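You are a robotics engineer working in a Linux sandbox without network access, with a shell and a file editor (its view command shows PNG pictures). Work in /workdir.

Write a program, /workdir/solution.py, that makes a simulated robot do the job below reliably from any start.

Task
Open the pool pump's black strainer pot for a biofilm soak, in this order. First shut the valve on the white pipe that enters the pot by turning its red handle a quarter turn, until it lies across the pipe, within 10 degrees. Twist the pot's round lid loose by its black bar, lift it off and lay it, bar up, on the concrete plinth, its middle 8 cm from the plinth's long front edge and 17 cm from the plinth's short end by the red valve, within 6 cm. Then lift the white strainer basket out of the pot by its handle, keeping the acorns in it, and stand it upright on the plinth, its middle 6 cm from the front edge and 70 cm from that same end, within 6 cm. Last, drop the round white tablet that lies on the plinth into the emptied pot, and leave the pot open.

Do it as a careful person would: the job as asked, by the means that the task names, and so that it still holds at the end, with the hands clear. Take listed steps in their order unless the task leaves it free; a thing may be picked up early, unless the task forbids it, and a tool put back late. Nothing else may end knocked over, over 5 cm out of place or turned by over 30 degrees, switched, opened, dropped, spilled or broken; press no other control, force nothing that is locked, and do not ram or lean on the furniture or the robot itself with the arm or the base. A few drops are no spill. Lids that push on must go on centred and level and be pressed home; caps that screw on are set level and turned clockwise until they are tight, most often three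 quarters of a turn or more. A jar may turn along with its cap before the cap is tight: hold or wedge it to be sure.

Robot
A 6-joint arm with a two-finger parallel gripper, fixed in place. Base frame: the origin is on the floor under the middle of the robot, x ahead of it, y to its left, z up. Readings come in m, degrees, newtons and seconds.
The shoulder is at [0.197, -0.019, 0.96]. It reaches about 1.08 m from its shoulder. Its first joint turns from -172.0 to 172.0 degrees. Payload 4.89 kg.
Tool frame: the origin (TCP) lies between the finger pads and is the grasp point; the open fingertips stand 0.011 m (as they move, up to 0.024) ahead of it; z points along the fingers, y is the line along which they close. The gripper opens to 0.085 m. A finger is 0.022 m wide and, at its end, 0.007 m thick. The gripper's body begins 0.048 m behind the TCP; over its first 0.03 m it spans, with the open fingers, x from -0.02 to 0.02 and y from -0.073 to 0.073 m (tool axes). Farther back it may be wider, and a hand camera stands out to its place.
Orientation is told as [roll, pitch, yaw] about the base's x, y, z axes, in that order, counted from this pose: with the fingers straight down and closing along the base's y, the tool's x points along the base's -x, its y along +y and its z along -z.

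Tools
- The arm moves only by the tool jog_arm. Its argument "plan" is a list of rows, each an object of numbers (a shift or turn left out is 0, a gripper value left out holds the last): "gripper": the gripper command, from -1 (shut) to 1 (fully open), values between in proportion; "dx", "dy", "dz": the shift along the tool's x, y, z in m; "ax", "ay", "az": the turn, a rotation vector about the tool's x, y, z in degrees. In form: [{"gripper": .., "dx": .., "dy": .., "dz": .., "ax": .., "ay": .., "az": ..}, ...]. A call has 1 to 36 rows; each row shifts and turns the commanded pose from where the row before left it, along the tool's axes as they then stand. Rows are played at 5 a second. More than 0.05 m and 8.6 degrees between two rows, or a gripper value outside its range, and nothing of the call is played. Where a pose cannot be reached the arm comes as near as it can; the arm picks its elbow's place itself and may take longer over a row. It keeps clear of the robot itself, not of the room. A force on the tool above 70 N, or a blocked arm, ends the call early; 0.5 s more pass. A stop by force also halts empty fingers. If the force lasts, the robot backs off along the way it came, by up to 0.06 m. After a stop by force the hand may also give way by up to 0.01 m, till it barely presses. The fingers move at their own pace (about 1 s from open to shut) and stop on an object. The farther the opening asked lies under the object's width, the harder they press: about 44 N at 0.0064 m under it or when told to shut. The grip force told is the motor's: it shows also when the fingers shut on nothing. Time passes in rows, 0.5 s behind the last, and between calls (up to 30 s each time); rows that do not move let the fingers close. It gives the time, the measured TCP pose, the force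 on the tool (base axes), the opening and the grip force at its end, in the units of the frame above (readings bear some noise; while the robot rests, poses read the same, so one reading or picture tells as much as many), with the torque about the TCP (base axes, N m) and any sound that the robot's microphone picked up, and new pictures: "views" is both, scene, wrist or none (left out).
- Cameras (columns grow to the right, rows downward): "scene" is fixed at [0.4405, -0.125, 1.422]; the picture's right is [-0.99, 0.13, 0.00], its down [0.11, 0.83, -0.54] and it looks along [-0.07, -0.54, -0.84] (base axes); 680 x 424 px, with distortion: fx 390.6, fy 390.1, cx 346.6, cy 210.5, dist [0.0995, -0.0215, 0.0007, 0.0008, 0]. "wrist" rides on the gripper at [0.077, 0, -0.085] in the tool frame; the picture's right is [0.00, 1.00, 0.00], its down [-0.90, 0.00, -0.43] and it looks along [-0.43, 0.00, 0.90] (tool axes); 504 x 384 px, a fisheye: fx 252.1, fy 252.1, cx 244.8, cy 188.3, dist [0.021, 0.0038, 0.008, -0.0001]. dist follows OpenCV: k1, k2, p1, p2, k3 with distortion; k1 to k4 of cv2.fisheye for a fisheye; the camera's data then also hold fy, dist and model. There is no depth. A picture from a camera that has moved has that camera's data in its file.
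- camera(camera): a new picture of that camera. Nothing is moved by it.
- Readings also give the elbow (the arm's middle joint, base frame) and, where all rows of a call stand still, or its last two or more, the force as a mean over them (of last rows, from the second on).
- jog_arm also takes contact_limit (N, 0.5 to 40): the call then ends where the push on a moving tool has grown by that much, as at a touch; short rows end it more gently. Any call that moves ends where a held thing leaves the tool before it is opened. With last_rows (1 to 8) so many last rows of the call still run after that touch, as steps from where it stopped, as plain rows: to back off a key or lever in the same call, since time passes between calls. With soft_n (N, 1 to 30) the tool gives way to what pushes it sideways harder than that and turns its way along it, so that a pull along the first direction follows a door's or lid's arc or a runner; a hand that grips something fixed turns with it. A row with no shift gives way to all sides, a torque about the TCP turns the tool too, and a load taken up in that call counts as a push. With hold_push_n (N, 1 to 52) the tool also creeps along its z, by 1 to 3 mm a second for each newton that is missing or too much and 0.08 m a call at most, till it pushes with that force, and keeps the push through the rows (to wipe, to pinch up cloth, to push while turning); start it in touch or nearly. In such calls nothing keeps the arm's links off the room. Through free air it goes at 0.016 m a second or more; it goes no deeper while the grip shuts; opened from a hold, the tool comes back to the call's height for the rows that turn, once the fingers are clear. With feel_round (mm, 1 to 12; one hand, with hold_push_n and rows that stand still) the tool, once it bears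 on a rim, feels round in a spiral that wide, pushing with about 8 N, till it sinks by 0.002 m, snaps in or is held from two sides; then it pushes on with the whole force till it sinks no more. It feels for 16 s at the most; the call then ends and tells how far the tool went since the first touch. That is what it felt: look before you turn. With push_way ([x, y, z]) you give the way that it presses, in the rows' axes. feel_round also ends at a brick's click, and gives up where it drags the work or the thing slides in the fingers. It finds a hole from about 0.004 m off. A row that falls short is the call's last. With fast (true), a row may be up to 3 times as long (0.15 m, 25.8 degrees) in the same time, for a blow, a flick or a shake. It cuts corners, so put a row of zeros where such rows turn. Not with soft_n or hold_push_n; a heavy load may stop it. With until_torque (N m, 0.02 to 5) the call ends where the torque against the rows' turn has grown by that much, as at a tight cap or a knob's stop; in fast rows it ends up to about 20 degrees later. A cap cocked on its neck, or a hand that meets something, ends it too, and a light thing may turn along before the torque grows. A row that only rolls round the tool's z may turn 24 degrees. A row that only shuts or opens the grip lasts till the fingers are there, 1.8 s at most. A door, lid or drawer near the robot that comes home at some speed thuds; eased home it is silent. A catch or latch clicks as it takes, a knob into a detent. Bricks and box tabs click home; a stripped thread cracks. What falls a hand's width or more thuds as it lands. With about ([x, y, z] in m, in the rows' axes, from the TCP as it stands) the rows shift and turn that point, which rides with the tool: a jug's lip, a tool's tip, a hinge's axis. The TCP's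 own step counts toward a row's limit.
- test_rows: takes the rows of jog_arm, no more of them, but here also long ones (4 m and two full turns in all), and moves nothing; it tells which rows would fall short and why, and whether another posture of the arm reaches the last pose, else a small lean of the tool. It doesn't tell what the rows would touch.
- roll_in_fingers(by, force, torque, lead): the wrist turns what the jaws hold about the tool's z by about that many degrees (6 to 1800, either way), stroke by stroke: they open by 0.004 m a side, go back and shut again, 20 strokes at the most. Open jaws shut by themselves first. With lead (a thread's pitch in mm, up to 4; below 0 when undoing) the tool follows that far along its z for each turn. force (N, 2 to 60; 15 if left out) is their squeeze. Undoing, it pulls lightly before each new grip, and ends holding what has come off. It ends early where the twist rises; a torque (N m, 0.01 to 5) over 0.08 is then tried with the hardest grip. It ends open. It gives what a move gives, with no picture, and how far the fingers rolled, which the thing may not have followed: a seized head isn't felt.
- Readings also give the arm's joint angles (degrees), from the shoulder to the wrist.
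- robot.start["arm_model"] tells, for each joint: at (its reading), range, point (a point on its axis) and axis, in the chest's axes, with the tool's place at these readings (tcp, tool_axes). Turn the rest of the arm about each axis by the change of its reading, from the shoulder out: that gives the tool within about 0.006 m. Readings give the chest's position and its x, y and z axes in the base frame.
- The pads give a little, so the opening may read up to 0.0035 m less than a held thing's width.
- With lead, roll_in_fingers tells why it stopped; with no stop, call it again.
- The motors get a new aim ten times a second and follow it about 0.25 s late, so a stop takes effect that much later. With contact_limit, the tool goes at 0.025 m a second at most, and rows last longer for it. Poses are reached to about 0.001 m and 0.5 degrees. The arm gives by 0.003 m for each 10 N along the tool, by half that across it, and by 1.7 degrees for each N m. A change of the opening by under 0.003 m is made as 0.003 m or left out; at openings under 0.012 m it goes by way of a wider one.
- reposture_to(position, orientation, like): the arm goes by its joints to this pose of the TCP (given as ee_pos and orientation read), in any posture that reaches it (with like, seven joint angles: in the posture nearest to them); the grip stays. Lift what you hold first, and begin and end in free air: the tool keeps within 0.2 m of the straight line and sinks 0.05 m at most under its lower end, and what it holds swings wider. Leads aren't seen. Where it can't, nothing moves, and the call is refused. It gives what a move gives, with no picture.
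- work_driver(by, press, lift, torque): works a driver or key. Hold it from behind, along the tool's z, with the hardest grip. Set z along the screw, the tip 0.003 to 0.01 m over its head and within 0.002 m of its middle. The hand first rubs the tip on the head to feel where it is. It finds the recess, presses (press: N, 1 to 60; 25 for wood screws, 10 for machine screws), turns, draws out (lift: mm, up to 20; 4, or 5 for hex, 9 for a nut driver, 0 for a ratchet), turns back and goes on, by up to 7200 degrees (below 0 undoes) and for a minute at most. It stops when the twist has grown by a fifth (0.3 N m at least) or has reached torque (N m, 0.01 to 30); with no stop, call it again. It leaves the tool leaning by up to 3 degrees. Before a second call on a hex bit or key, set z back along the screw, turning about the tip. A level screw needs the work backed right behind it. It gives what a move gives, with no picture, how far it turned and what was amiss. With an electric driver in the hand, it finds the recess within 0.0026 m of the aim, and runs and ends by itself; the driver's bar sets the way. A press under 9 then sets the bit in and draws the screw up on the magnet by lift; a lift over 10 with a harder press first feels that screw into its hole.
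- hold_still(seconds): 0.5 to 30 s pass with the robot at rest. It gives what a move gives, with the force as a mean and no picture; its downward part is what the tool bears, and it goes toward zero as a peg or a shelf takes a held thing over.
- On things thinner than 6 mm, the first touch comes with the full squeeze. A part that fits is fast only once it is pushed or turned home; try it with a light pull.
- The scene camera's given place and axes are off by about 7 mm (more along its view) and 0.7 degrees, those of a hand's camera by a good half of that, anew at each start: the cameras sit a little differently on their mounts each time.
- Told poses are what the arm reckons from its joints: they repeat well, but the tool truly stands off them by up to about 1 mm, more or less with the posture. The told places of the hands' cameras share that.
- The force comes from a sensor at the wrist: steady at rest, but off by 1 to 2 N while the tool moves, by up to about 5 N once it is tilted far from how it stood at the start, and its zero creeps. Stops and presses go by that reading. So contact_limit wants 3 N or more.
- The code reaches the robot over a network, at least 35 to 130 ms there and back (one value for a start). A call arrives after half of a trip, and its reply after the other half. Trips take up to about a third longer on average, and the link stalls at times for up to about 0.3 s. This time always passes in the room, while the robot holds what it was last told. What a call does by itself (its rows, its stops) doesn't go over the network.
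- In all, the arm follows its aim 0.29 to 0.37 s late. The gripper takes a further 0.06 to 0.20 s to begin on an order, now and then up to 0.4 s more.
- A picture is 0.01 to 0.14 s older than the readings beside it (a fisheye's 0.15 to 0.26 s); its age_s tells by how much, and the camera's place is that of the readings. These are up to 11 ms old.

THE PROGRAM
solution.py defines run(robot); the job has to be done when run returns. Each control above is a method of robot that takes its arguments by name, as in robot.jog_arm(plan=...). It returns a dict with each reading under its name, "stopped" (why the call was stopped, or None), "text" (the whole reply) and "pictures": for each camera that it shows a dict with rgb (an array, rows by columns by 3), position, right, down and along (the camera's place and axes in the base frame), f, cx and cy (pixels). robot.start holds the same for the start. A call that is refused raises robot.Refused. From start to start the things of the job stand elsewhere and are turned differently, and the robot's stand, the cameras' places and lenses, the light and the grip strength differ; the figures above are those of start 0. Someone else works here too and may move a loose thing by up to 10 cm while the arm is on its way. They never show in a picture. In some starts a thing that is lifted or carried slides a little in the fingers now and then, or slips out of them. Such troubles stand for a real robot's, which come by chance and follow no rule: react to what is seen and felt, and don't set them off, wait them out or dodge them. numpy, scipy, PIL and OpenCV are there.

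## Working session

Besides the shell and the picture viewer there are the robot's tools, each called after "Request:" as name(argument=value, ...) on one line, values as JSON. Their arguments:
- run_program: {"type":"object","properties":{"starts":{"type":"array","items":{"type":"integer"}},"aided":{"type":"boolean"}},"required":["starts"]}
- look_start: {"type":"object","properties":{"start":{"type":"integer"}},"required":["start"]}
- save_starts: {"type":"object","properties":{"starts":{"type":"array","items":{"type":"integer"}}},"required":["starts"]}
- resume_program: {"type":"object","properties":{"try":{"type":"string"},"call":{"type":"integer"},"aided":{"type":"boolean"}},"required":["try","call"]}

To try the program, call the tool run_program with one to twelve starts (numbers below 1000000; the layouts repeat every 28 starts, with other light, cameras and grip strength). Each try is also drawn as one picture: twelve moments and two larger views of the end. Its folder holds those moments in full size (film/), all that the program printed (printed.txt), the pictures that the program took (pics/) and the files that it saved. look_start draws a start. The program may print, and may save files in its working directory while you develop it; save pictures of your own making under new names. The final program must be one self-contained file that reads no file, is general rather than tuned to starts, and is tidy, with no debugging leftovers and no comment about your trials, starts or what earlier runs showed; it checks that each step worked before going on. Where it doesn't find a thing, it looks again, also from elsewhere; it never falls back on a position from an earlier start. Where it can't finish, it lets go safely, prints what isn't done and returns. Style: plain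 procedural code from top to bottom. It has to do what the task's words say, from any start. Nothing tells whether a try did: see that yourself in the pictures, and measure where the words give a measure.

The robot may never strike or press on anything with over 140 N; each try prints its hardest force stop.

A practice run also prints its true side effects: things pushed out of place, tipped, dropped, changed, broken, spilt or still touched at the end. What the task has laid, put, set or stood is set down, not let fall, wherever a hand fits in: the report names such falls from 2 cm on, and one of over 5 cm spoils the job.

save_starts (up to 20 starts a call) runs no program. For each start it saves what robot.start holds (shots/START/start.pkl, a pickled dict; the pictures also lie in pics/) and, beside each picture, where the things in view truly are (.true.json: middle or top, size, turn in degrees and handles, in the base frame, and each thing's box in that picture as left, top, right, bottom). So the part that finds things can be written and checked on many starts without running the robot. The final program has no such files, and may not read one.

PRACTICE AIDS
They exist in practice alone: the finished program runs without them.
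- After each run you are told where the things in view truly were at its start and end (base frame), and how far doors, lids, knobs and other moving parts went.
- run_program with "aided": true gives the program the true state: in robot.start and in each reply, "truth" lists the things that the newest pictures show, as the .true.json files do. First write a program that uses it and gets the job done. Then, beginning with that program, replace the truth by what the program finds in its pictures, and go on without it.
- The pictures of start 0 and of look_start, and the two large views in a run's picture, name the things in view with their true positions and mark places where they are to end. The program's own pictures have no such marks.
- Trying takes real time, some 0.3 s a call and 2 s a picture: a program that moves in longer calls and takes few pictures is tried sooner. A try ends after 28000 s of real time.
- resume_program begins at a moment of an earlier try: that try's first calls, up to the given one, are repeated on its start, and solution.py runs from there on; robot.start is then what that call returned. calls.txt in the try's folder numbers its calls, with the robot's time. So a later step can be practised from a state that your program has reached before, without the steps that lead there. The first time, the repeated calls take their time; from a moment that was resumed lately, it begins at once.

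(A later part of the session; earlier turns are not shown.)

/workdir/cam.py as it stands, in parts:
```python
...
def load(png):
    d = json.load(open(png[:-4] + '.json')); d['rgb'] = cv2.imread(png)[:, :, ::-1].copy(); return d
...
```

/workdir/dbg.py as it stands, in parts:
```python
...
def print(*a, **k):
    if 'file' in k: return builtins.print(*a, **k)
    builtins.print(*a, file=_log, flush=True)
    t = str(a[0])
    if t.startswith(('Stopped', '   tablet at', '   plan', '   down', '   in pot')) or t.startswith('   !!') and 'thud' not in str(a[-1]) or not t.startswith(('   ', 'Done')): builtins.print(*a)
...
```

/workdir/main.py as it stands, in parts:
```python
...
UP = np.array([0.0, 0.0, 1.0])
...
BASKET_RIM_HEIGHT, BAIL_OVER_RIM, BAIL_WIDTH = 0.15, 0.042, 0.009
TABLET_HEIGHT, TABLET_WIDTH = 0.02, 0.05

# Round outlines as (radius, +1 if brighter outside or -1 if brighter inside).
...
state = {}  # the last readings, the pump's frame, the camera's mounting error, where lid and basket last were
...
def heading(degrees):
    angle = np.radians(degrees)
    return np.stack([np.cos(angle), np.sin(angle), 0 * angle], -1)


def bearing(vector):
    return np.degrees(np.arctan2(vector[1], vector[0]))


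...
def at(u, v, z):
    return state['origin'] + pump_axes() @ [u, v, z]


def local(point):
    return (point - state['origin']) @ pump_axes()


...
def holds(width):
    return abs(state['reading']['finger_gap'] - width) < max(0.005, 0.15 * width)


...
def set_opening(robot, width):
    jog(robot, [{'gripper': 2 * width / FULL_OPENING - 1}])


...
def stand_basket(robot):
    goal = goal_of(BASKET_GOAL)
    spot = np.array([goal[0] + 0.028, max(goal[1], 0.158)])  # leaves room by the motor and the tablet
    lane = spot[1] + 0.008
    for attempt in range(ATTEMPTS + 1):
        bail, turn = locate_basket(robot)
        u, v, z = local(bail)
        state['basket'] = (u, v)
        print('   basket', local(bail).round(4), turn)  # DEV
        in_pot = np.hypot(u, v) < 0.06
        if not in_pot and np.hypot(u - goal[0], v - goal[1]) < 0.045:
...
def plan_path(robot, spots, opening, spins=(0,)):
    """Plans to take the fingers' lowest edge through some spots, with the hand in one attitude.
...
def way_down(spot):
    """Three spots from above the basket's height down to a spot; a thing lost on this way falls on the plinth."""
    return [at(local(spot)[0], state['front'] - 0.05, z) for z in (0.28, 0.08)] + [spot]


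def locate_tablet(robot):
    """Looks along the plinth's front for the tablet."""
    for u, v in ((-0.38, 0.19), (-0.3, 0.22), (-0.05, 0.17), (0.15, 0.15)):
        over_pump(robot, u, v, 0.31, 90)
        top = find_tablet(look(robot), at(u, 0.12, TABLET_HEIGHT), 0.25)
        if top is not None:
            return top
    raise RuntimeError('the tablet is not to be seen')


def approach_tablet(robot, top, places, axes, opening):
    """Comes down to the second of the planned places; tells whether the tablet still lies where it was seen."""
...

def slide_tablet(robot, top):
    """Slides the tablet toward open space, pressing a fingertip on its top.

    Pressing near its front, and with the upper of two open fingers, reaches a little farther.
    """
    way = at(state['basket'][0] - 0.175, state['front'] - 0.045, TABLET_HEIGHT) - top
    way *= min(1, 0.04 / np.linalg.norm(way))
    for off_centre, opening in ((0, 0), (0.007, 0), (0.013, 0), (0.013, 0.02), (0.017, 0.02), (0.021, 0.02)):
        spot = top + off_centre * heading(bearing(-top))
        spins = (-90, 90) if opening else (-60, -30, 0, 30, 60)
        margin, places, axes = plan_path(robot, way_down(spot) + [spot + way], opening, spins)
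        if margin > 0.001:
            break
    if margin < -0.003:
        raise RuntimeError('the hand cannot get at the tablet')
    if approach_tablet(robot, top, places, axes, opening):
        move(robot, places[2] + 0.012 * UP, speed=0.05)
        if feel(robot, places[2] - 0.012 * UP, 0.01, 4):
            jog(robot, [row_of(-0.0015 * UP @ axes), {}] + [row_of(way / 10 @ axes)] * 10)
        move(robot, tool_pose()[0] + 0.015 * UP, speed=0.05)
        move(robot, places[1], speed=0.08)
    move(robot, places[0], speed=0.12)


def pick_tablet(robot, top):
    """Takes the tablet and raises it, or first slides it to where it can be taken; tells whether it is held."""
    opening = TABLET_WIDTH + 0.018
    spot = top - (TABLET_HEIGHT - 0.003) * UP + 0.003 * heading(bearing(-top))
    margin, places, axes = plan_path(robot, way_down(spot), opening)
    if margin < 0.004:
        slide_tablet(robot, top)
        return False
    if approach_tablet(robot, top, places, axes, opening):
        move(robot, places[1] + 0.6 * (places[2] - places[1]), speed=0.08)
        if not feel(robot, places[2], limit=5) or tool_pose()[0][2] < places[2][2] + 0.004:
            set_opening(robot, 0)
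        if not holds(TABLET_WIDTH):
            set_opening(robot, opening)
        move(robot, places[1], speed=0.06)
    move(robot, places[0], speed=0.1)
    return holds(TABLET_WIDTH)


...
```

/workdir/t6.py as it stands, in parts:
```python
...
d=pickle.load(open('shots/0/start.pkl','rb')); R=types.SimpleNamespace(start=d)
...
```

Request:
run_program(starts=[20,21,22,23,24,25,26,27,1014,2017,3005,4010], aided=false)

```text
start 20: the program ran to its end; ended at 213 s after 110 calls; force stops 0; side effects: none; picture: runs/019_start20/film.png
truly, at the start (base frame, m): suction valve middle [0.61, -0.549, 0.648], turned to 0.0 degrees (shut -90.0, open 0.0); strainer lid middle [0.452, -0.707, 0.673], turned 45.0 degrees; pump plinth middle [0.146, -1.136, 0.21], turned 45.0 degrees; strainer basket middle [0.452, -0.707, 0.549], turned 45.0 degrees; pump plinth top [0.131, -0.838, 0.42], turned 45.0 degrees; pool tablet middle [0.021, -0.891, 0.43], turned -61.0 degrees; strainer pot top [0.452, -0.707, 0.45], turned 45.0 degrees
truly, at the end (base frame, m): suction valve middle [0.611, -0.568, 0.648], turned to -87.3 degrees (shut -90.0, open 0.0); strainer lid middle [0.532, -0.443, 0.446], turned 135.0 degrees; pump plinth middle [0.146, -1.136, 0.21], turned 45.0 degrees; strainer basket middle [0.167, -0.772, 0.519], turned 135.0 degrees; pool tablet middle [0.456, -0.698, 0.46], turned -29.0 degrees; strainer pot top [0.452, -0.707, 0.45], turned 45.0 degrees
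truly, parts that move: suction valve turns from -90 (shut) to 0 (open) degrees: 0 at the start, -87.3 to 0 on the way, -87.3 at the end; feed valve turns from 0 (shut) to 90 (open) degrees: 0 at the start, 0 to 0 on the way, 0 at the end
Done: finding the pump
Done: shutting the valve
Done: laying the lid aside
Done: standing the basket aside
Done: dropping the tablet in
Done: the last check

start 21: the program ran to its end; ended at 196 s after 102 calls; force stops 0; side effects: none; picture: runs/019_start21/film.png
truly, at the start (base frame, m): suction valve middle [0.575, -0.514, 0.648], turned to 0.0 degrees (shut -90.0, open 0.0); strainer lid middle [0.417, -0.672, 0.673], turned 45.0 degrees; pump plinth middle [0.11, -1.101, 0.21], turned 45.0 degrees; strainer basket middle [0.417, -0.672, 0.549], turned 45.0 degrees; pump plinth top [0.095, -0.803, 0.42], turned 45.0 degrees; pool tablet middle [0.015, -0.848, 0.43], turned 67.0 degrees; feeder cap middle [-0.092, -1.039, 0.707], turned 45.0 degrees
truly, at the end (base frame, m): suction valve middle [0.575, -0.532, 0.648], turned to -87.7 degrees (shut -90.0, open 0.0); strainer lid middle [0.493, -0.405, 0.446], turned 135.0 degrees; pump plinth middle [0.11, -1.101, 0.21], turned 45.0 degrees; strainer basket middle [0.133, -0.736, 0.519], turned 135.0 degrees; pool tablet middle [0.391, -0.65, 0.46], turned 26.0 degrees
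truly, parts that move: suction valve turns from -90 (shut) to 0 (open) degrees: 0 at the start, -87.7 to 0 on the way, -87.7 at the end; feed valve turns from 0 (shut) to 90 (open) degrees: 0 at the start, 0 to 0 on the way, 0 at the end
Done: finding the pump
Done: shutting the valve
Done: laying the lid aside
Done: standing the basket aside
Done: dropping the tablet in
Done: the last check

start 22: the program ran to its end; ended at 212 s after 102 calls; force stops 0; side effects: none; picture: runs/019_start22/film.png
truly, at the start (base frame, m): suction valve middle [0.646, -0.514, 0.648], turned to 0.0 degrees (shut -90.0, open 0.0); strainer lid middle [0.488, -0.672, 0.673], turned 45.0 degrees; pump plinth middle [0.181, -1.101, 0.21], turned 45.0 degrees; strainer basket middle [0.488, -0.672, 0.549], turned 45.0 degrees; pump plinth top [0.166, -0.803, 0.42], turned 45.0 degrees; pool tablet middle [0.143, -0.873, 0.43], turned -140.0 degrees
truly, at the end (base frame, m): suction valve middle [0.646, -0.532, 0.648], turned to -87.3 degrees (shut -90.0, open 0.0); strainer lid middle [0.567, -0.406, 0.446], turned 135.0 degrees; pump plinth middle [0.181, -1.101, 0.21], turned 45.0 degrees; strainer basket middle [0.201, -0.733, 0.519], turned 135.0 degrees; pool tablet middle [0.457, -0.637, 0.46], turned -150.0 degrees
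truly, parts that move: suction valve turns from -90 (shut) to 0 (open) degrees: 0 at the start, -87.3 to 0 on the way, -87.3 at the end; feed valve turns from 0 (shut) to 90 (open) degrees: 0 at the start, 0 to 0 on the way, 0 at the end
Done: finding the pump
Done: shutting the valve
Done: laying the lid aside
Done: standing the basket aside
Done: dropping the tablet in
Done: the last check

start 23: the program ran to its end; ended at 194 s after 101 calls; force stops 0; side effects: none; picture: runs/019_start23/film.png
truly, at the start (base frame, m): suction valve middle [0.681, -0.549, 0.648], turned to 0.0 degrees (shut -90.0, open 0.0); strainer lid middle [0.523, -0.707, 0.673], turned 45.0 degrees; pump plinth middle [0.216, -1.136, 0.21], turned 45.0 degrees; strainer basket middle [0.523, -0.707, 0.549], turned 45.0 degrees; pump plinth top [0.201, -0.838, 0.42], turned 45.0 degrees; pool tablet middle [0.123, -0.864, 0.43], turned -21.0 degrees
truly, at the end (base frame, m): suction valve middle [0.681, -0.568, 0.648], turned to -87.6 degrees (shut -90.0, open 0.0); strainer lid middle [0.603, -0.442, 0.446], turned 135.0 degrees; pump plinth middle [0.216, -1.136, 0.21], turned 45.0 degrees; strainer basket middle [0.237, -0.769, 0.519], turned 135.0 degrees; pool tablet middle [0.514, -0.694, 0.46], turned -111.0 degrees
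truly, parts that move: suction valve turns from -90 (shut) to 0 (open) degrees: 0 at the start, -87.6 to 0 on the way, -87.6 at the end; feed valve turns from 0 (shut) to 90 (open) degrees: 0 at the start, 0 to 0 on the way, 0 at the end
Done: finding the pump
Done: shutting the valve
Done: laying the lid aside
Done: standing the basket aside
Done: dropping the tablet in
Done: the last check

start 24: the program ran to its end; ended at 199 s after 102 calls; force stops 0; side effects: none; picture: runs/019_start24/film.png
truly, at the start (base frame, m): suction valve middle [0.646, -0.585, 0.648], turned to 0.0 degrees (shut -90.0, open 0.0); strainer lid middle [0.488, -0.742, 0.673], turned 45.0 degrees; pump plinth middle [0.181, -1.171, 0.21], turned 45.0 degrees; strainer basket middle [0.488, -0.742, 0.549], turned 45.0 degrees; pump plinth top [0.166, -0.873, 0.42], turned 45.0 degrees; pool tablet middle [0.067, -0.941, 0.43], turned -17.0 degrees
truly, at the end (base frame, m): suction valve middle [0.646, -0.603, 0.648], turned to -88.8 degrees (shut -90.0, open 0.0); strainer lid middle [0.564, -0.477, 0.446], turned 135.0 degrees; pump plinth middle [0.181, -1.171, 0.21], turned 45.0 degrees; strainer basket middle [0.2, -0.805, 0.519], turned 135.0 degrees; pool tablet middle [0.48, -0.751, 0.46], turned 57.0 degrees
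truly, parts that move: suction valve turns from -90 (shut) to 0 (open) degrees: 0 at the start, -88.8 to 0 on the way, -88.8 at the end; feed valve turns from 0 (shut) to 90 (open) degrees: 0 at the start, 0 to 0 on the way, 0 at the end
Done: finding the pump
Done: shutting the valve
Done: laying the lid aside
Done: standing the basket aside
Done: dropping the tablet in
Done: the last check

start 25: the program ran to its end; ended at 201 s after 105 calls; force stops 0; side effects: none; picture: runs/019_start25/film.png
truly, at the start (base frame, m): suction valve middle [0.61, -0.479, 0.648], turned to 0.0 degrees (shut -90.0, open 0.0); strainer lid middle [0.452, -0.636, 0.673], turned 45.0 degrees; pump plinth middle [0.146, -1.065, 0.21], turned 45.0 degrees; strainer basket middle [0.452, -0.637, 0.549], turned 45.0 degrees; pump plinth top [0.131, -0.767, 0.42], turned 45.0 degrees; pool tablet middle [0.069, -0.837, 0.43], turned -173.0 degrees
truly, at the end (base frame, m): suction valve middle [0.611, -0.497, 0.648], turned to -88.5 degrees (shut -90.0, open 0.0); strainer lid middle [0.533, -0.373, 0.446], turned 135.0 degrees; pump plinth middle [0.146, -1.065, 0.21], turned 45.0 degrees; strainer basket middle [0.167, -0.699, 0.519], turned 135.0 degrees; pump plinth top [0.131, -0.767, 0.42], turned 45.0 degrees; pool tablet middle [0.434, -0.618, 0.46], turned 155.0 degrees
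truly, parts that move: suction valve turns from -90 (shut) to 0 (open) degrees: 0 at the start, -88.5 to 0 on the way, -88.5 at the end; feed valve turns from 0 (shut) to 90 (open) degrees: 0 at the start, 0 to 0 on the way, 0 at the end
Done: finding the pump
Done: shutting the valve
Done: laying the lid aside
Done: standing the basket aside
Done: dropping the tablet in
Done: the last check

start 26: the program ran to its end; ended at 204 s after 102 calls; force stops 0; side effects: none; picture: runs/019_start26/film.png
truly, at the start (base frame, m): suction valve middle [0.61, -0.478, 0.648], turned to 0.0 degrees (shut -90.0, open 0.0); strainer lid middle [0.453, -0.636, 0.673], turned 45.0 degrees; pump plinth middle [0.146, -1.065, 0.21], turned 45.0 degrees; strainer basket middle [0.453, -0.636, 0.549], turned 45.0 degrees; pump plinth top [0.131, -0.767, 0.42], turned 45.0 degrees; pool tablet middle [0.106, -0.841, 0.43], turned -53.0 degrees
truly, at the end (base frame, m): suction valve middle [0.611, -0.497, 0.648], turned to -89.3 degrees (shut -90.0, open 0.0); strainer lid middle [0.529, -0.373, 0.446], turned 135.0 degrees; pump plinth middle [0.146, -1.065, 0.21], turned 45.0 degrees; strainer basket middle [0.161, -0.698, 0.519], turned 135.0 degrees; pump plinth top [0.131, -0.767, 0.42], turned 45.0 degrees; pool tablet middle [0.454, -0.629, 0.475], turned 3.0 degrees
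truly, parts that move: suction valve turns from -90 (shut) to 0 (open) degrees: 0 at the start, -89.3 to 0 on the way, -89.3 at the end; feed valve turns from 0 (shut) to 90 (open) degrees: 0 at the start, 0 to 0 on the way, 0 at the end
Done: finding the pump
Done: shutting the valve
Done: laying the lid aside
Done: standing the basket aside
Done: dropping the tablet in
Done: the last check

start 27: the program ran to its end; ended at 437 s after 221 calls; force stops 0; side effects: none; picture: runs/019_start27/film.png
truly, at the start (base frame, m): suction valve middle [0.61, -0.62, 0.648], turned to 0.0 degrees (shut -90.0, open 0.0); strainer lid middle [0.452, -0.778, 0.673], turned 45.0 degrees; pump plinth middle [0.146, -1.207, 0.21], turned 45.0 degrees; strainer basket middle [0.452, -0.778, 0.549], turned 45.0 degrees; pump plinth top [0.131, -0.909, 0.42], turned 45.0 degrees; pool tablet middle [0.05, -0.931, 0.43], turned -101.0 degrees
truly, at the end (base frame, m): suction valve middle [0.611, -0.639, 0.648], turned to -88.9 degrees (shut -90.0, open 0.0); strainer lid middle [0.53, -0.513, 0.446], turned 135.0 degrees; pump plinth middle [0.146, -1.207, 0.21], turned 45.0 degrees; strainer basket middle [0.163, -0.84, 0.519], turned 135.0 degrees; pump plinth top [0.131, -0.909, 0.42], turned 45.0 degrees; pool tablet middle [0.045, -0.97, 0.43], turned -101.0 degrees; feeder cap middle [-0.057, -1.146, 0.707], turned 45.0 degrees; feed valve middle [-0.107, -1.095, 0.526], turned to 0.0 degrees (shut 0.0, open 90.0); acorn middle [0.13, -0.852, 0.432], turned -145.0 degrees; acorn middle [0.157, -0.874, 0.432], turned -85.0 degrees; acorn middle [0.136, -0.818, 0.432], turned 155.0 degrees; acorn middle [0.187, -0.869, 0.432], turned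 -25.0 degrees; acorn middle [0.2, -0.834, 0.432], turned 35.0 degrees
truly, parts that move: suction valve turns from -90 (shut) to 0 (open) degrees: 0 at the start, -88.9 to 0 on the way, -88.9 at the end; feed valve turns from 0 (shut) to 90 (open) degrees: 0 at the start, 0 to 0 on the way, 0 at the end
Done: finding the pump
Done: shutting the valve
Done: laying the lid aside
Done: standing the basket aside
Stopped, as the tablet does not come into the pot. Not done: dropping the tablet in, the last check

start 1014: the program ran to its end; ended at 195 s after 102 calls; force stops 0; side effects: none; picture: runs/019_start1014/film.png
truly, at the start (base frame, m): suction valve middle [0.54, -0.549, 0.648], turned to 0.0 degrees (shut -90.0, open 0.0); strainer lid middle [0.382, -0.707, 0.673], turned 45.0 degrees; pump plinth middle [0.075, -1.136, 0.21], turned 45.0 degrees; strainer basket middle [0.382, -0.707, 0.549], turned 45.0 degrees; pump plinth top [0.06, -0.838, 0.42], turned 45.0 degrees; pool tablet middle [-0.055, -0.89, 0.43], turned 124.0 degrees; strainer pot top [0.382, -0.707, 0.45], turned 45.0 degrees
truly, at the end (base frame, m): suction valve middle [0.54, -0.568, 0.648], turned to -89.0 degrees (shut -90.0, open 0.0); strainer lid middle [0.456, -0.446, 0.446], turned 135.0 degrees; pump plinth middle [0.075, -1.136, 0.21], turned 45.0 degrees; strainer basket middle [0.091, -0.772, 0.519], turned 134.0 degrees; pump plinth top [0.06, -0.838, 0.42], turned 45.0 degrees; pool tablet middle [0.376, -0.687, 0.46], turned 171.0 degrees; strainer pot top [0.382, -0.707, 0.45], turned 45.0 degrees
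truly, parts that move: suction valve turns from -90 (shut) to 0 (open) degrees: 0 at the start, -89 to 0 on the way, -89 at the end; feed valve turns from 0 (shut) to 90 (open) degrees: 0 at the start, 0 to 0 on the way, 0 at the end
Done: finding the pump
Done: shutting the valve
Done: laying the lid aside
Done: standing the basket aside
Done: dropping the tablet in
Done: the last check

start 2017: the program ran to its end; ended at 199 s after 102 calls; force stops 0; side effects: none; picture: runs/019_start2017/film.png
truly, at the start (base frame, m): suction valve middle [0.61, -0.549, 0.648], turned to 0.0 degrees (shut -90.0, open 0.0); strainer lid middle [0.453, -0.707, 0.673], turned 45.0 degrees; pump plinth middle [0.146, -1.136, 0.21], turned 45.0 degrees; strainer basket middle [0.453, -0.707, 0.549], turned 45.0 degrees; pump plinth top [0.131, -0.838, 0.42], turned 45.0 degrees; pool tablet middle [0.064, -0.868, 0.43], turned 66.0 degrees
truly, at the end (base frame, m): suction valve middle [0.611, -0.568, 0.648], turned to -87.2 degrees (shut -90.0, open 0.0); strainer lid middle [0.531, -0.442, 0.446], turned 135.0 degrees; pump plinth middle [0.146, -1.136, 0.21], turned 45.0 degrees; strainer basket middle [0.165, -0.769, 0.519], turned 135.0 degrees; pool tablet middle [0.454, -0.71, 0.46], turned -49.0 degrees
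truly, parts that move: suction valve turns from -90 (shut) to 0 (open) degrees: 0 at the start, -87.2 to 0 on the way, -87.2 at the end; feed valve turns from 0 (shut) to 90 (open) degrees: 0 at the start, 0 to 0 on the way, 0 at the end
Done: finding the pump
Done: shutting the valve
Done: laying the lid aside
Done: standing the basket aside
Done: dropping the tablet in
Done: the last check

start 3005: the program ran to its end; ended at 211 s after 102 calls; force stops 0; side effects: none; picture: runs/019_start3005/film.png
truly, at the start (base frame, m): suction valve middle [0.681, -0.549, 0.648], turned to 0.0 degrees (shut -90.0, open 0.0); strainer lid middle [0.523, -0.707, 0.673], turned 45.0 degrees; pump plinth middle [0.217, -1.136, 0.21], turned 45.0 degrees; strainer basket middle [0.523, -0.707, 0.549], turned 45.0 degrees; pump plinth top [0.202, -0.838, 0.42], turned 45.0 degrees; pool tablet middle [0.132, -0.865, 0.43], turned -90.0 degrees
truly, at the end (base frame, m): suction valve middle [0.681, -0.568, 0.648], turned to -88.8 degrees (shut -90.0, open 0.0); strainer lid middle [0.6, -0.442, 0.446], turned 135.0 degrees; pump plinth middle [0.217, -1.136, 0.21], turned 45.0 degrees; strainer basket middle [0.235, -0.77, 0.519], turned 135.0 degrees; pump plinth top [0.202, -0.838, 0.42], turned 45.0 degrees; pool tablet middle [0.511, -0.72, 0.46], turned -62.0 degrees
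truly, parts that move: suction valve turns from -90 (shut) to 0 (open) degrees: 0 at the start, -88.8 to 0 on the way, -88.8 at the end; feed valve turns from 0 (shut) to 90 (open) degrees: 0 at the start, 0 to 0 on the way, 0 at the end
Done: finding the pump
Done: shutting the valve
Done: laying the lid aside
Done: standing the basket aside
Done: dropping the tablet in
Done: the last check

start 4010: the program ran to its end; ended at 213 s after 111 calls; force stops 0; side effects: none; picture: runs/019_start4010/film.png
truly, at the start (base frame, m): suction valve middle [0.54, -0.549, 0.648], turned to 0.0 degrees (shut -90.0, open 0.0); strainer lid middle [0.382, -0.707, 0.673], turned 45.0 degrees; pump plinth middle [0.075, -1.136, 0.21], turned 45.0 degrees; strainer basket middle [0.382, -0.707, 0.549], turned 45.0 degrees; pump plinth top [0.06, -0.838, 0.42], turned 45.0 degrees; pool tablet middle [-0.055, -0.89, 0.43], turned 124.0 degrees
truly, at the end (base frame, m): suction valve middle [0.54, -0.568, 0.648], turned to -89.5 degrees (shut -90.0, open 0.0); strainer lid middle [0.456, -0.444, 0.446], turned 135.0 degrees; pump plinth middle [0.075, -1.136, 0.21], turned 45.0 degrees; strainer basket middle [0.091, -0.771, 0.519], turned 135.0 degrees
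truly, parts that move: suction valve turns from -90 (shut) to 0 (open) degrees: 0 at the start, -89.5 to 0 on the way, -89.5 at the end; feed valve turns from 0 (shut) to 90 (open) degrees: 0 at the start, 0 to 0 on the way, 0 at the end
Done: finding the pump
Done: shutting the valve
Done: laying the lid aside
Done: standing the basket aside
Done: dropping the tablet in
Done: the last check
```

View /workdir/runs/019_start27/film.png

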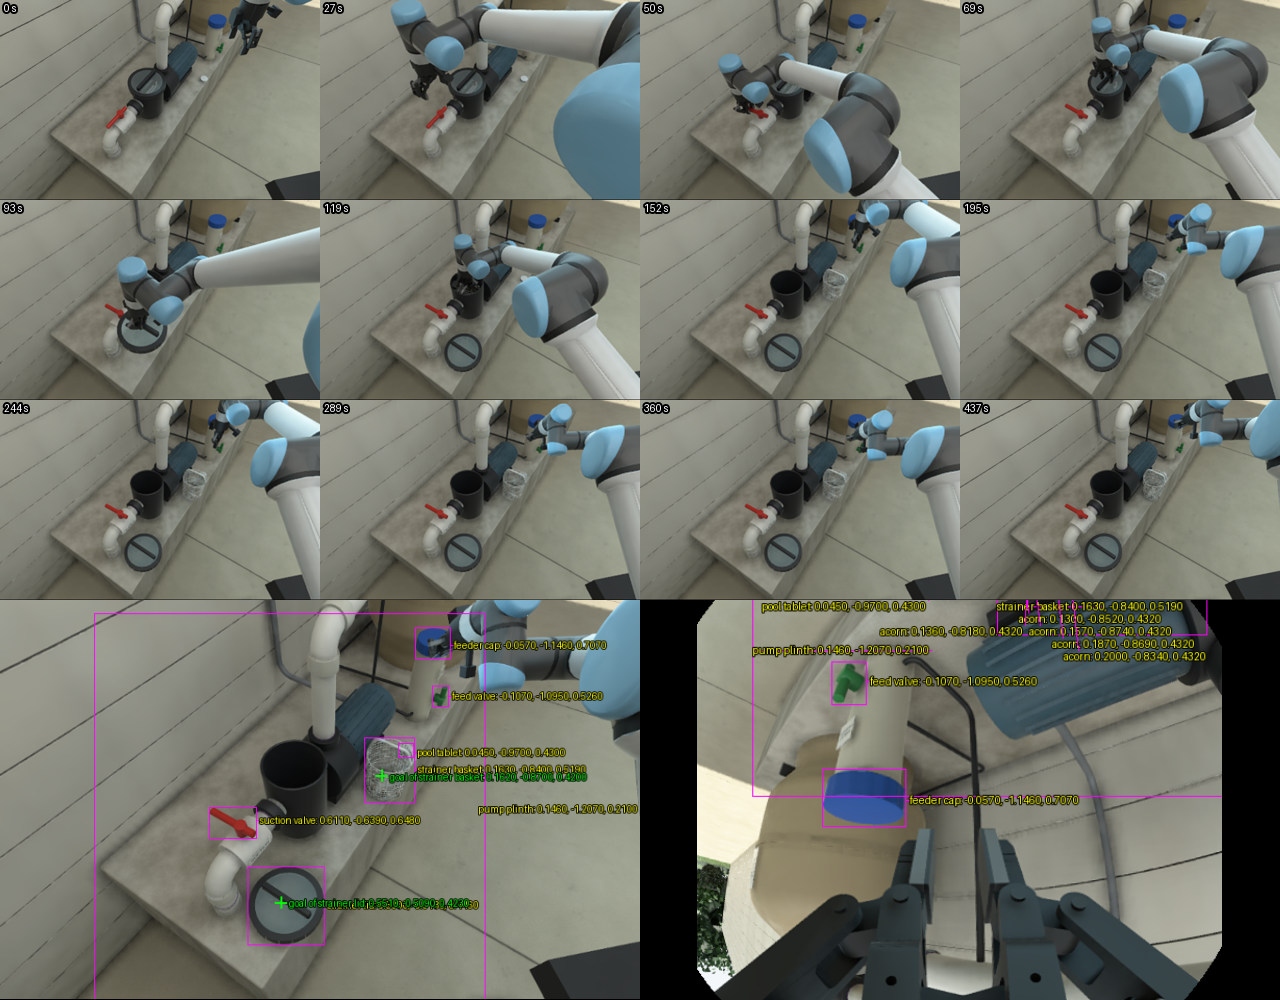

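```bash
cd /workdir; ls runs/019_start27 runs/019_start27/pics | head -80; sed -n '70,125p' runs/019_start27/calls.txt | cut -c1-220; ls runs/019_start4010/pics
```

```text
runs/019_start27:
calls.txt
film
film.png
pics
printed.txt
solution.py

runs/019_start27/pics:
000_scene.json
000_scene.png
000_wrist.json
000_wrist.png
002_wrist.json
002_wrist.png
005_wrist.json
005_wrist.png
007_wrist.json
007_wrist.png
017_wrist.json
017_wrist.png
019_wrist.json
019_wrist.png
039_wrist.json
039_wrist.png
042_wrist.json
042_wrist.png
075_wrist.json
075_wrist.png
077_wrist.json
077_wrist.png
097_wrist.json
097_wrist.png
099_wrist.json
099_wrist.png
104_wrist.json
104_wrist.png
114_wrist.json
114_wrist.png
118_wrist.json
118_wrist.png
128_wrist.json
128_wrist.png
132_wrist.json
132_wrist.png
142_wrist.json
142_wrist.png
146_wrist.json
146_wrist.png
156_wrist.json
156_wrist.png
160_wrist.json
160_wrist.png
169_wrist.json
169_wrist.png
174_wrist.json
174_wrist.png
183_wrist.json
183_wrist.png
187_wrist.json
187_wrist.png
196_wrist.json
196_wrist.png
201_wrist.json
201_wrist.png
209_wrist.json
209_wrist.png
214_wrist.json
214_wrist.png
223_wrist.json
223_wrist.png
227_wrist.json
227_wrist.png
236_wrist.json
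236_wrist.png
240_wrist.json
240_wrist.png
249_wrist.json
249_wrist.png
253_wrist.json
70 139.0 s jog_arm
71 140.3 s jog_arm
72 141.9 s jog_arm
73 143.8 s jog_arm
74 144.8 s jog_arm
75 145.7 s jog_arm
76 147.3 s jog_arm
77 148.2 s jog_arm
78 151.8 s jog_arm
79 154.3 s jog_arm
80 156.8 s jog_arm
81 157.7 s jog_arm
82 159.7 s jog_arm
83 162.4 s jog_arm
84 165.7 s jog_arm
85 166.8 s jog_arm
86 168.4 s jog_arm
87 170.9 s jog_arm
88 173.5 s jog_arm
89 174.4 s jog_arm
90 176.4 s jog_arm
91 178.7 s jog_arm
92 181.2 s jog_arm
93 182.2 s jog_arm
94 183.9 s jog_arm
95 186.4 s jog_arm
96 189.5 s jog_arm
97 190.7 s jog_arm
98 192.0 s jog_arm
99 194.5 s jog_arm
100 196.9 s jog_arm
101 197.9 s jog_arm
102 199.9 s jog_arm
103 202.2 s jog_arm
104 204.7 s jog_arm
105 205.7 s jog_arm
106 207.4 s jog_arm
107 209.9 s jog_arm
108 213.0 s jog_arm
109 214.2 s jog_arm
110 215.5 s jog_arm
111 218.1 s jog_arm
112 220.4 s jog_arm
113 221.4 s jog_arm
114 223.2 s jog_arm
115 225.7 s jog_arm
116 228.2 s jog_arm
117 229.2 s jog_arm
118 231.1 s jog_arm
119 233.6 s jog_arm
120 236.7 s jog_arm
121 237.8 s jog_arm
122 239.4 s jog_arm
123 241.9 s jog_arm
124 244.4 s jog_arm
125 245.4 s jog_arm
000_scene.json
000_scene.png
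000_wrist.json
000_wrist.png
002_wrist.json
002_wrist.png
005_wrist.json
005_wrist.png
007_wrist.json
007_wrist.png
017_wrist.json
017_wrist.png
019_wrist.json
019_wrist.png
039_wrist.json
039_wrist.png
042_wrist.json
042_wrist.png
075_wrist.json
075_wrist.png
077_wrist.json
077_wrist.png
088_wrist.json
088_wrist.png
107_wrist.json
107_wrist.png
110_wrist.json
110_wrist.png
114_wrist.json
114_wrist.png
130_wrist.json
130_wrist.png
134_wrist.json
134_wrist.png
136_wrist.json
136_wrist.png
138_wrist.json
138_wrist.png
```

```bash
cd /workdir; cat > t7.py <<'E'
import pickle, numpy as np, sys, io, contextlib
import main as m
class R: pass
r=R(); r.start=pickle.load(open('shots/0/start.pkl','rb'))
m.state.update(origin=np.array([0.452,-0.778,0.42]),yaw=45.0,front=0.2,end=0.43,basket=(-0.248,0.16),lid=(0.24,0.13))
print('v\\u', *[f'{u:20.3f}' for u in np.arange(-0.45,-0.355,0.015)])
for v in (0.13,0.145,0.155,0.165,0.175,0.185):
    row=[]
    for u in np.arange(-0.45,-0.355,0.015):
        top=m.at(u,v,0.02)
        spot = top - (m.TABLET_HEIGHT - 0.003) * m.UP + 0.003 * m.heading(m.bearing(-top))
        b=io.StringIO()
        with contextlib.redirect_stdout(b): mg,pl,ax=m.plan_path(r,m.way_down(spot),0.068)
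        t=eval(b.getvalue()[b.getvalue().index('('):]); row.append(f'{t[0]:4d},{t[1]:2d} {t[3]*1e3:5.1f} {t[4]*1e3:6.1f}')
    print(v,*row,sep=' |')
E
python t7.py; python - <<'E'
import cv2,numpy as np
a=[cv2.imread(f'/workdir/runs/019_start4010/pics/{n}_wrist.png') for n in ('077','107','130','134')]
b=[cv2.imread(f'/workdir/runs/019_start27/pics/{n}_wrist.png') for n in ('077','099','104','114')]
cv2.imwrite('/workdir/v/a.png',np.vstack([np.hstack([cv2.resize(x,(504,384)) for x in r]) for r in (a,b)]))
E
```

```text
v\u               -0.450               -0.435               -0.420               -0.405               -0.390               -0.375               -0.360
0.13 |  60,40  24.8  -41.2 |  60,40  14.0  -31.9 |  60,40   3.9  -22.7 |  60,35  -8.7  -14.0 |  80,35  -9.9  -13.2 |  90,45 -15.3  -14.7 | 100,50 -21.5  -20.3
0.145 |  60,40  28.6  -32.5 |  60,40  19.9  -23.1 |  60,35   8.1  -14.2 |  60,35  -6.8   -4.9 |  80,35  -7.3   -4.1 | 100,35  -8.6  -12.4 | 110,35 -15.6  -15.3
0.155 |  50,40  15.8  -25.2 |  60,35  23.3  -17.8 |  50,35  -3.6   -7.1 |  70,35  -0.2   -2.2 |  90,35   0.5   -6.0 | 100,40  -6.2   -6.7 | 110,40 -11.7  -10.1
0.165 |  50,40  23.5  -19.5 |  50,40  14.8  -10.4 |  50,35   4.0   -1.2 |  70,30   1.0    0.6 |  90,35   0.4   -0.0 | 100,45  -4.2   -3.8 | 110,45  -8.6   -6.9
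0.175 |  50,35  29.7  -14.2 |  50,35  20.4   -4.7 |  50,35   5.9    4.7 |  80,35   7.9    3.8 |  90,40   1.9    5.3 | 100,45  -4.2    1.9 | 110,50  -6.0   -5.9
0.185 |  50,35  31.0   -8.5 |  50,35  20.9    1.1 |  60,35   8.3    9.1 |  80,35   7.9    9.6 |  90,45   2.6    7.1 | 110,35  -0.6   -2.0 | 110,50  -5.9   -0.4
```

View /workdir/v/a.png

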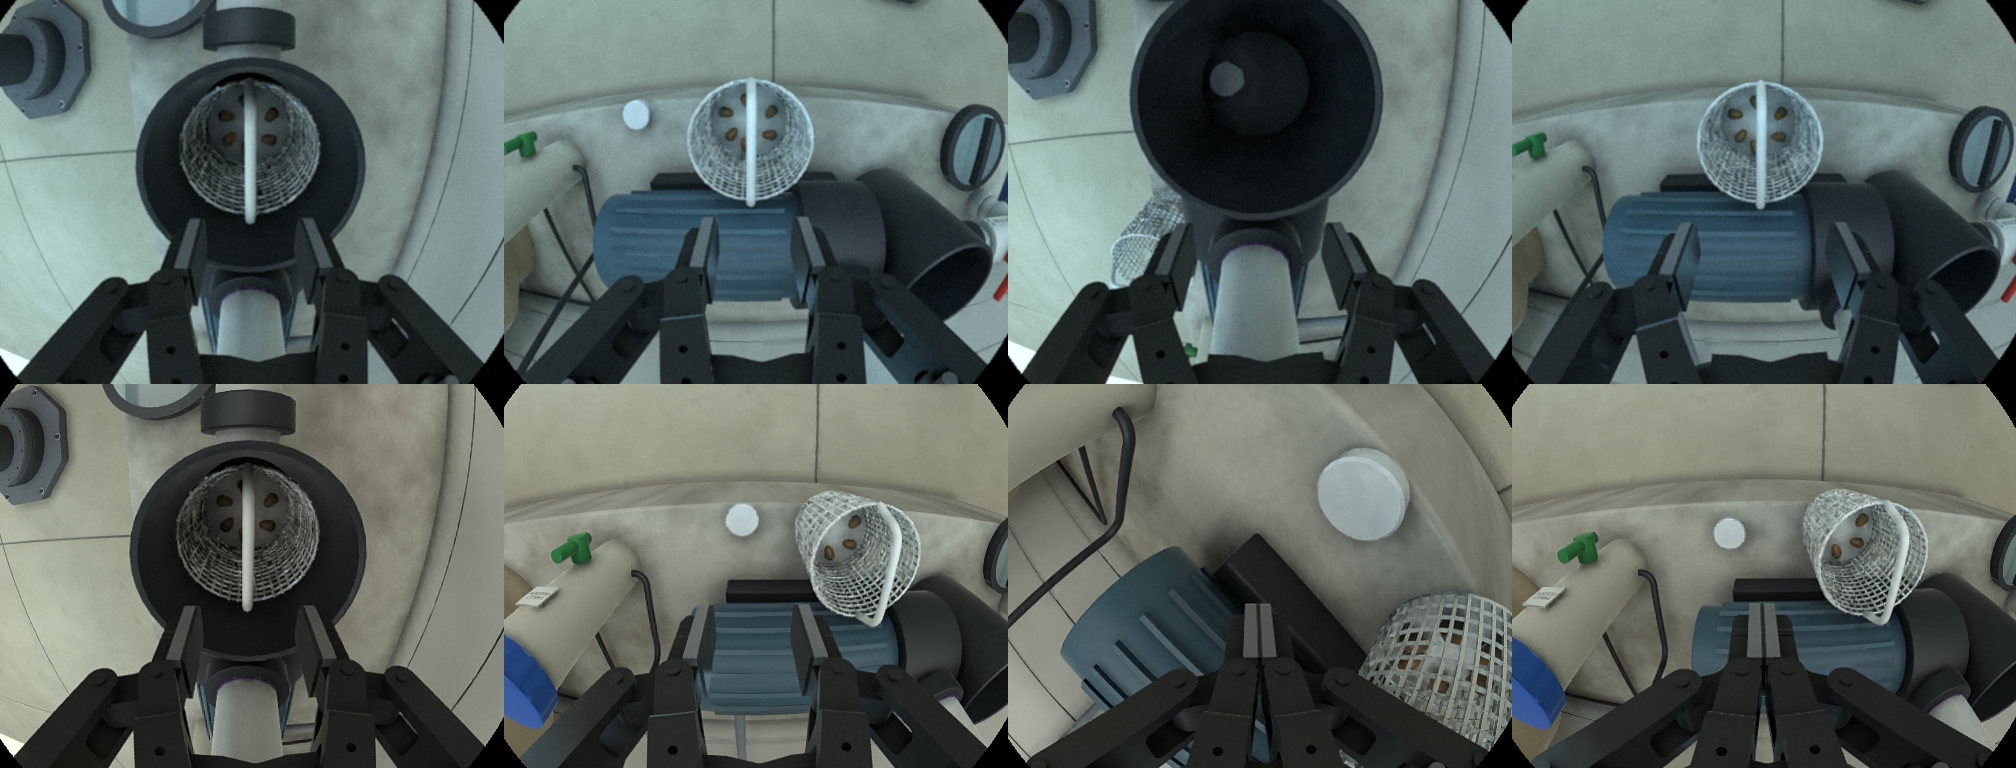

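Request:
save_starts(starts=[20,21,22,23,24,25,26,27])

```text
shots/20: start.pkl, pics/000_scene.true.json, pics/000_wrist.true.json
shots/21: start.pkl, pics/000_scene.true.json, pics/000_wrist.true.json
shots/22: start.pkl, pics/000_scene.true.json, pics/000_wrist.true.json
shots/23: start.pkl, pics/000_scene.true.json, pics/000_wrist.true.json
shots/24: start.pkl, pics/000_scene.true.json, pics/000_wrist.true.json
shots/25: start.pkl, pics/000_scene.true.json, pics/000_wrist.true.json
shots/26: start.pkl, pics/000_scene.true.json, pics/000_wrist.true.json
shots/27: start.pkl, pics/000_scene.true.json, pics/000_wrist.true.json
```

```bash
cd /workdir; python - <<'E'
import glob,pickle,numpy as np
for f in sorted(glob.glob('runs/0*_start*/pics.pkl')):
    try: P=pickle.load(open(f,'rb'))
    except Exception as e: continue
    seq=[]
    for n,who,st,pics,T in P:
        if 'origin' not in st or 'front' not in st: continue
        t=[x for x in T if x['name']=='pool tablet']
        if not t: continue
        y=np.radians(st['yaw']); d=np.array(t[0]['centre'])-st['origin']
        p=np.array([d[0]*np.cos(y)+d[1]*np.sin(y),-d[0]*np.sin(y)+d[1]*np.cos(y)])
        if not seq or np.linalg.norm(p-seq[-1][1])>0.004: seq.append((n,p,who[-25:]))
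    jumps=[(b[0],b[2],a[1].round(3).tolist(),b[1].round(3).tolist(),round(float(np.linalg.norm(b[1]-a[1])),3)) for a,b in zip(seq,seq[1:]) if np.linalg.norm(b[1]-a[1])>0.045 and b[1][0]<-0.15]
    if jumps: print(f.split('/')[1],jumps)
E
cat t6.py | head -50
```

```text
008_start0 [(100, 'tablet>locate_tablet>look', [-0.426, 0.182], [-0.467, 0.118], 0.076)]
008_start10 [(81, 'p_tablet>pick_tablet>look', [-0.403, 0.103], [-0.48, 0.126], 0.081)]
010_start1 [(80, 'p_tablet>pick_tablet>look', [-0.39, 0.159], [-0.472, 0.157], 0.081)]
010_start11 [(90, 'tablet>locate_tablet>look', [-0.413, 0.102], [-0.347, 0.127], 0.07)]
010_start2 [(88, 'tablet>locate_tablet>look', [-0.449, 0.145], [-0.374, 0.113], 0.082)]
010_start3 [(101, 'tablet>locate_tablet>look', [-0.405, 0.16], [-0.351, 0.128], 0.063)]
015_start0 [(87, 'tablet>locate_tablet>look', [-0.449, 0.145], [-0.523, 0.124], 0.077)]
015_start13 [(89, 'tablet>locate_tablet>look', [-0.423, 0.101], [-0.517, 0.098], 0.093)]
015_start16 [(87, 'tablet>locate_tablet>look', [-0.409, 0.126], [-0.464, 0.109], 0.058)]
015_start40 [(88, 'tablet>locate_tablet>look', [-0.412, 0.099], [-0.37, 0.148], 0.064)]
import main as M, pickle, numpy as np, types, json
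from scipy.spatial.transform import Rotation
d=pickle.load(open('shots/0/start.pkl','rb')); R=types.SimpleNamespace(start=d)
M.state.update(origin=np.zeros(3),yaw=45.)
def best(r, corner, z=0.44, spins=(0,)):
    b=(-1,)
    for side in range(20,90,5):
        for tilt in range(25,50,3):
          for spin in spins:
            ax=M.hand(side,tilt)@Rotation.from_euler('z',spin,degrees=True).as_matrix()
            b=max(b,(M.spare_reach(R,np.array([0.06,-r,z])-ax@corner,ax),side,tilt,spin))
    return b
def limit(corner,**k):
    r=0.97
    for _ in range(3):
        b=best(r,np.array(corner),**k); r+=b[0]/0.85
    return round(r,4),b[1:]
print('shut spin0',limit([0.011,0,0.024]))
print('shut spin90',limit([0,0.007,0.024],spins=(-90,)),limit([0,0.007,0.024],spins=(90,)))
print('far finger',limit([0,-0.0135,0.0235],spins=(-90,)),limit([0,0.0135,0.0235],spins=(-90,)))
print('grasp',limit([0.011,0,0.0165],z=0.423))
rng=np.random.default_rng(0); out=[]
for s in range(20):
    T={}
    for c in ('scene','wrist'):
        for t in json.load(open(f'shots/{s}/pics/000_{c}.true.json'))['things']:
            if 'centre' in t: T[t['name']]=np.array(t['centre'])
    M.state.update(origin=np.r_[T['strainer lid'][:2],0.42]); t0=M.local(T['pool tablet']); n=0
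    while n<400:
        p=t0+rng.uniform(0.05,0.1)*M.heading(rng.uniform(0,360))
        if p[1]>0.175 or (p[1]<0.095 and p[0]>-0.49) or np.hypot(p[0]+0.245,p[1]-0.158)<0.095 or np.hypot(p[0]+0.62,p[1]-0.1)<0.085: continue
        n+=1; q=M.at(*p); out.append((np.hypot(q[0]-0.06,q[1]),p[0],p[1]))
out=np.array(out)
for r in np.arange(0.96,1.06,0.01): print(round(r,3),(out[:,0]>r).mean().round(3), ((out[:,0]>r)&(out[:,2]>0.09)).mean().round(3),((out[:,0]>r)&(out[:,2]>0.12)).mean().round(3))
```

```bash
cd /workdir; python - <<'E'
s=open('main.py').read()
def rep(a,b):
    global s
    assert s.count(a)==1,a
    s=s.replace(a,b)
rep("TABLET_HEIGHT, TABLET_WIDTH = 0.02, 0.05\n","TABLET_HEIGHT, TABLET_WIDTH, TABLET_OPENING = 0.02, 0.05, 0.068\n")
rep('''def locate_tablet(robot):''','''def plan_grasp(robot, top):
    spot = top - (TABLET_HEIGHT - 0.003) * UP + 0.005 * heading(bearing(-top))
    return plan_path(robot, way_down(spot), TABLET_OPENING)


def easy_place(robot):
    """The place beside the basket where the hand best gets at the tablet."""
    tops = [at(state['basket'][0] - beside, state['front'] - inward, TABLET_HEIGHT)
            for inward in (0.045, 0.034, 0.023) for beside in (0.175, 0.19, 0.16)]
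    return max(tops, key=lambda top: min(plan_grasp(robot, top)[0], 0.012))


def locate_tablet(robot):''')
rep('''def slide_tablet(robot, top):
    """Slides the tablet toward open space, pressing a fingertip on its top.
''','''def slide_tablet(robot, top, goal):
    """Slides the tablet a short way toward a place, pressing a fingertip on its top.
''')
rep('''    way = at(state['basket'][0] - 0.175, state['front'] - 0.045, TABLET_HEIGHT) - top
    way *= min(1, 0.04 / np.linalg.norm(way))
''','''    way = (goal - top) * min(1, 0.04 / np.linalg.norm(goal - top))
''')
rep('''    opening = TABLET_WIDTH + 0.018
    spot = top - (TABLET_HEIGHT - 0.003) * UP + 0.003 * heading(bearing(-top))
    margin, places, axes = plan_path(robot, way_down(spot), opening)
    if margin < 0.004:
        slide_tablet(robot, top)
        return False
    if approach_tablet(robot, top, places, axes, opening):
''','''    margin, places, axes = plan_grasp(robot, top)
    goal = easy_place(robot) if margin < 0.004 else top
    if np.linalg.norm(goal - top) > 0.006:
        slide_tablet(robot, top, goal)
        return False
    if margin < -0.003:
        raise RuntimeError('the hand cannot get at the tablet')
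    if approach_tablet(robot, top, places, axes, TABLET_OPENING):
''')
rep('''        if not holds(TABLET_WIDTH):
            set_opening(robot, opening)
''','''        if not holds(TABLET_WIDTH):
            set_opening(robot, TABLET_OPENING)
''')
rep("goal[0] + 0.028, max(goal[1], 0.158)","goal[0] + 0.034, max(goal[1], 0.158)")
open('main.py','w').write(s)
E
grep -n "< 0.045:" main.py; nproc
cat > t8.py <<'E'
"""ideal-execution simulation of the tablet logic over all layouts"""
import pickle, json, sys, types, numpy as np, multiprocessing as mp, collections, os
src=''.join(l for l in open('main.py') if '# DEV' not in l)
M=types.ModuleType('M'); exec(src,M.__dict__)
def layout(s):
    T={}
    for c in ('scene','wrist'):
        for t in json.load(open(f'shots/{s}/pics/000_{c}.true.json'))['things']:
            if 'centre' in t: T[t['name']]=np.array(t['centre'])
    return T
def sim(job):
    s,seed=job
    T=layout(s); R=types.SimpleNamespace(start=pickle.load(open(f'shots/{s}/start.pkl','rb')))
    M.state.update(origin=np.r_[T['strainer lid'][:2],0.42],yaw=45.,front=0.2,end=0.43,basket=(float(os.environ.get('BU',-0.24)),0.159))
    t0=M.local(T['pool tablet']); t0[2]=0.02; p=t0; rng=np.random.default_rng(seed+1000*s)
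    while seed:
        p=t0+rng.uniform(0.055,0.095)*M.heading(rng.uniform(0,360))
        if p[1]>0.175 or p[1]<0.095 or np.hypot(p[0]+0.24,p[1]-0.158)<0.1 or np.hypot(p[0]+0.62,p[1]-0.1)<0.085: continue
        break
    top=M.at(*p); easy=None; modes=[]
    for n in range(12):
        margin=M.plan_grasp(R,top)[0]
        if margin<0.004 and easy is None: easy=M.easy_place(R)
        goal=easy if margin<0.004 else top
        if np.linalg.norm(goal-top)<=0.006: return s,seed,p[:2].round(3),('grasp' if margin>=-0.003 else 'nograsp'),modes,round(margin,4)
        way=(goal-top)*min(1,0.04/np.linalg.norm(goal-top))
        for oc,op in ((0, 0), (0.007, 0), (0.013, 0), (0.013, 0.02), (0.017, 0.02), (0.021, 0.02)):
            spot=top+oc*M.heading(M.bearing(-top))
            mg=M.plan_path(R,M.way_down(spot)+[spot+way],op,(-90,90) if op else (-60,-30,0,30,60))[0]
            if mg>0.001: break
        modes.append((oc,op))
        if mg<-0.003: return s,seed,p[:2].round(3),'noslide',modes,round(mg,4)
        top=top+way
    return s,seed,p[:2].round(3),'stuck',modes,0
if __name__=='__main__':
    jobs=[(s,k) for s in range(28) for k in range(int(sys.argv[1]))]
    with mp.Pool() as P: out=P.map(sim,jobs,1)
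    pickle.dump(out,open('t8.pkl','wb'))
    for o in out:
        if o[1]==0: print('unmoved',layout(o[0])['strainer lid'][:2],o)
    print(collections.Counter(o[3] for o in out if o[1]))
    for o in out:
        if o[1] and o[3]!='grasp': print(o[:4],len(o[4]),o[5])
E
export OMP_NUM_THREADS=1 OPENBLAS_NUM_THREADS=1; time timeout 560 python t8.py 7
```

```text
504:        if not on_pot and np.hypot(u - goal[0], v - goal[1]) < 0.045:
556:        if not in_pot and np.hypot(u - goal[0], v - goal[1]) < 0.045:
2
unmoved [ 0.417 -0.743] (0, 0, array([-0.448,  0.148]), 'grasp', [(0, 0)], np.float64(0.0175))
unmoved [ 0.453 -0.707] (1, 0, array([-0.389,  0.161]), 'grasp', [], np.float64(0.0221))
unmoved [ 0.382 -0.707] (2, 0, array([-0.448,  0.146]), 'grasp', [], np.float64(0.0228))
unmoved [ 0.488 -0.672] (3, 0, array([-0.399,  0.154]), 'grasp', [], np.float64(0.0312))
unmoved [ 0.417 -0.743] (4, 0, array([-0.436,  0.166]), 'grasp', [], np.float64(0.0189))
unmoved [ 0.417 -0.742] (5, 0, array([-0.389,  0.171]), 'grasp', [], np.float64(0.0156))
unmoved [ 0.382 -0.707] (6, 0, array([-0.438,  0.179]), 'grasp', [], np.float64(0.035))
unmoved [ 0.453 -0.707] (7, 0, array([-0.436,  0.177]), 'grasp', [], np.float64(0.0365))
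unmoved [ 0.488 -0.672] (8, 0, array([-0.421,  0.127]), 'grasp', [], np.float64(0.0353))
unmoved [ 0.523 -0.707] (9, 0, array([-0.388,  0.165]), 'grasp', [], np.float64(0.0243))
unmoved [ 0.452 -0.707] (10, 0, array([-0.402,  0.103]), 'grasp', [], np.float64(0.0162))
unmoved [ 0.452 -0.707] (11, 0, array([-0.413,  0.102]), 'grasp', [], np.float64(0.0135))
unmoved [ 0.382 -0.707] (12, 0, array([-0.412,  0.099]), 'grasp', [], np.float64(0.0104))
unmoved [ 0.453 -0.707] (13, 0, array([-0.422,  0.103]), 'grasp', [], np.float64(0.013))
unmoved [ 0.452 -0.707] (14, 0, array([-0.447,  0.141]), 'grasp', [], np.float64(0.0268))
unmoved [ 0.523 -0.707] (15, 0, array([-0.444,  0.168]), 'grasp', [], np.float64(0.035))
unmoved [ 0.452 -0.636] (16, 0, array([-0.409,  0.127]), 'grasp', [], np.float64(0.0306))
unmoved [ 0.488 -0.672] (17, 0, array([-0.447,  0.158]), 'grasp', [], np.float64(0.0377))
unmoved [ 0.453 -0.707] (18, 0, array([-0.44 ,  0.117]), 'grasp', [], np.float64(0.0165))
unmoved [ 0.453 -0.707] (19, 0, array([-0.402,  0.144]), 'grasp', [], np.float64(0.0232))
unmoved [ 0.452 -0.707] (20, 0, array([-0.435,  0.175]), 'grasp', [], np.float64(0.0365))
unmoved [ 0.417 -0.672] (21, 0, array([-0.409,  0.16 ]), 'grasp', [], np.float64(0.0255))
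unmoved [ 0.488 -0.672] (22, 0, array([-0.386,  0.102]), 'grasp', [], np.float64(0.0104))
unmoved [ 0.523 -0.707] (23, 0, array([-0.394,  0.172]), 'grasp', [], np.float64(0.0298))
unmoved [ 0.488 -0.742] (24, 0, array([-0.438,  0.157]), 'grasp', [], np.float64(0.0146))
unmoved [ 0.452 -0.636] (25, 0, array([-0.413,  0.129]), 'grasp', [], np.float64(0.0324))
unmoved [ 0.453 -0.636] (26, 0, array([-0.39,  0.1 ]), 'grasp', [], np.float64(0.0145))
unmoved [ 0.452 -0.778] (27, 0, array([-0.392,  0.176]), 'grasp', [], np.float64(0.0066))
Counter({'grasp': 164, 'noslide': 4})
(0, 3, array([-0.523,  0.105]), 'noslide') 1 -0.0353
(0, 4, array([-0.54 ,  0.141]), 'noslide') 1 -0.026
(2, 6, array([-0.532,  0.113]), 'noslide') 1 -0.0094
(24, 2, array([-0.504,  0.125]), 'noslide') 1 -0.006
real	1m44.393s
user	3m19.072s
sys	0m0.328s
```

```bash
cd /workdir; sed -i 's/if not in_pot and np.hypot(u - goal\[0\], v - goal\[1\]) < 0.045:/if not in_pot and np.hypot(u - goal[0], v - goal[1]) < 0.05:/' main.py; grep -n "< 0.05:" main.py; cat main.py dbg.py > solution.py; python -c "import solution"
```

```text
556:        if not in_pot and np.hypot(u - goal[0], v - goal[1]) < 0.05:
```

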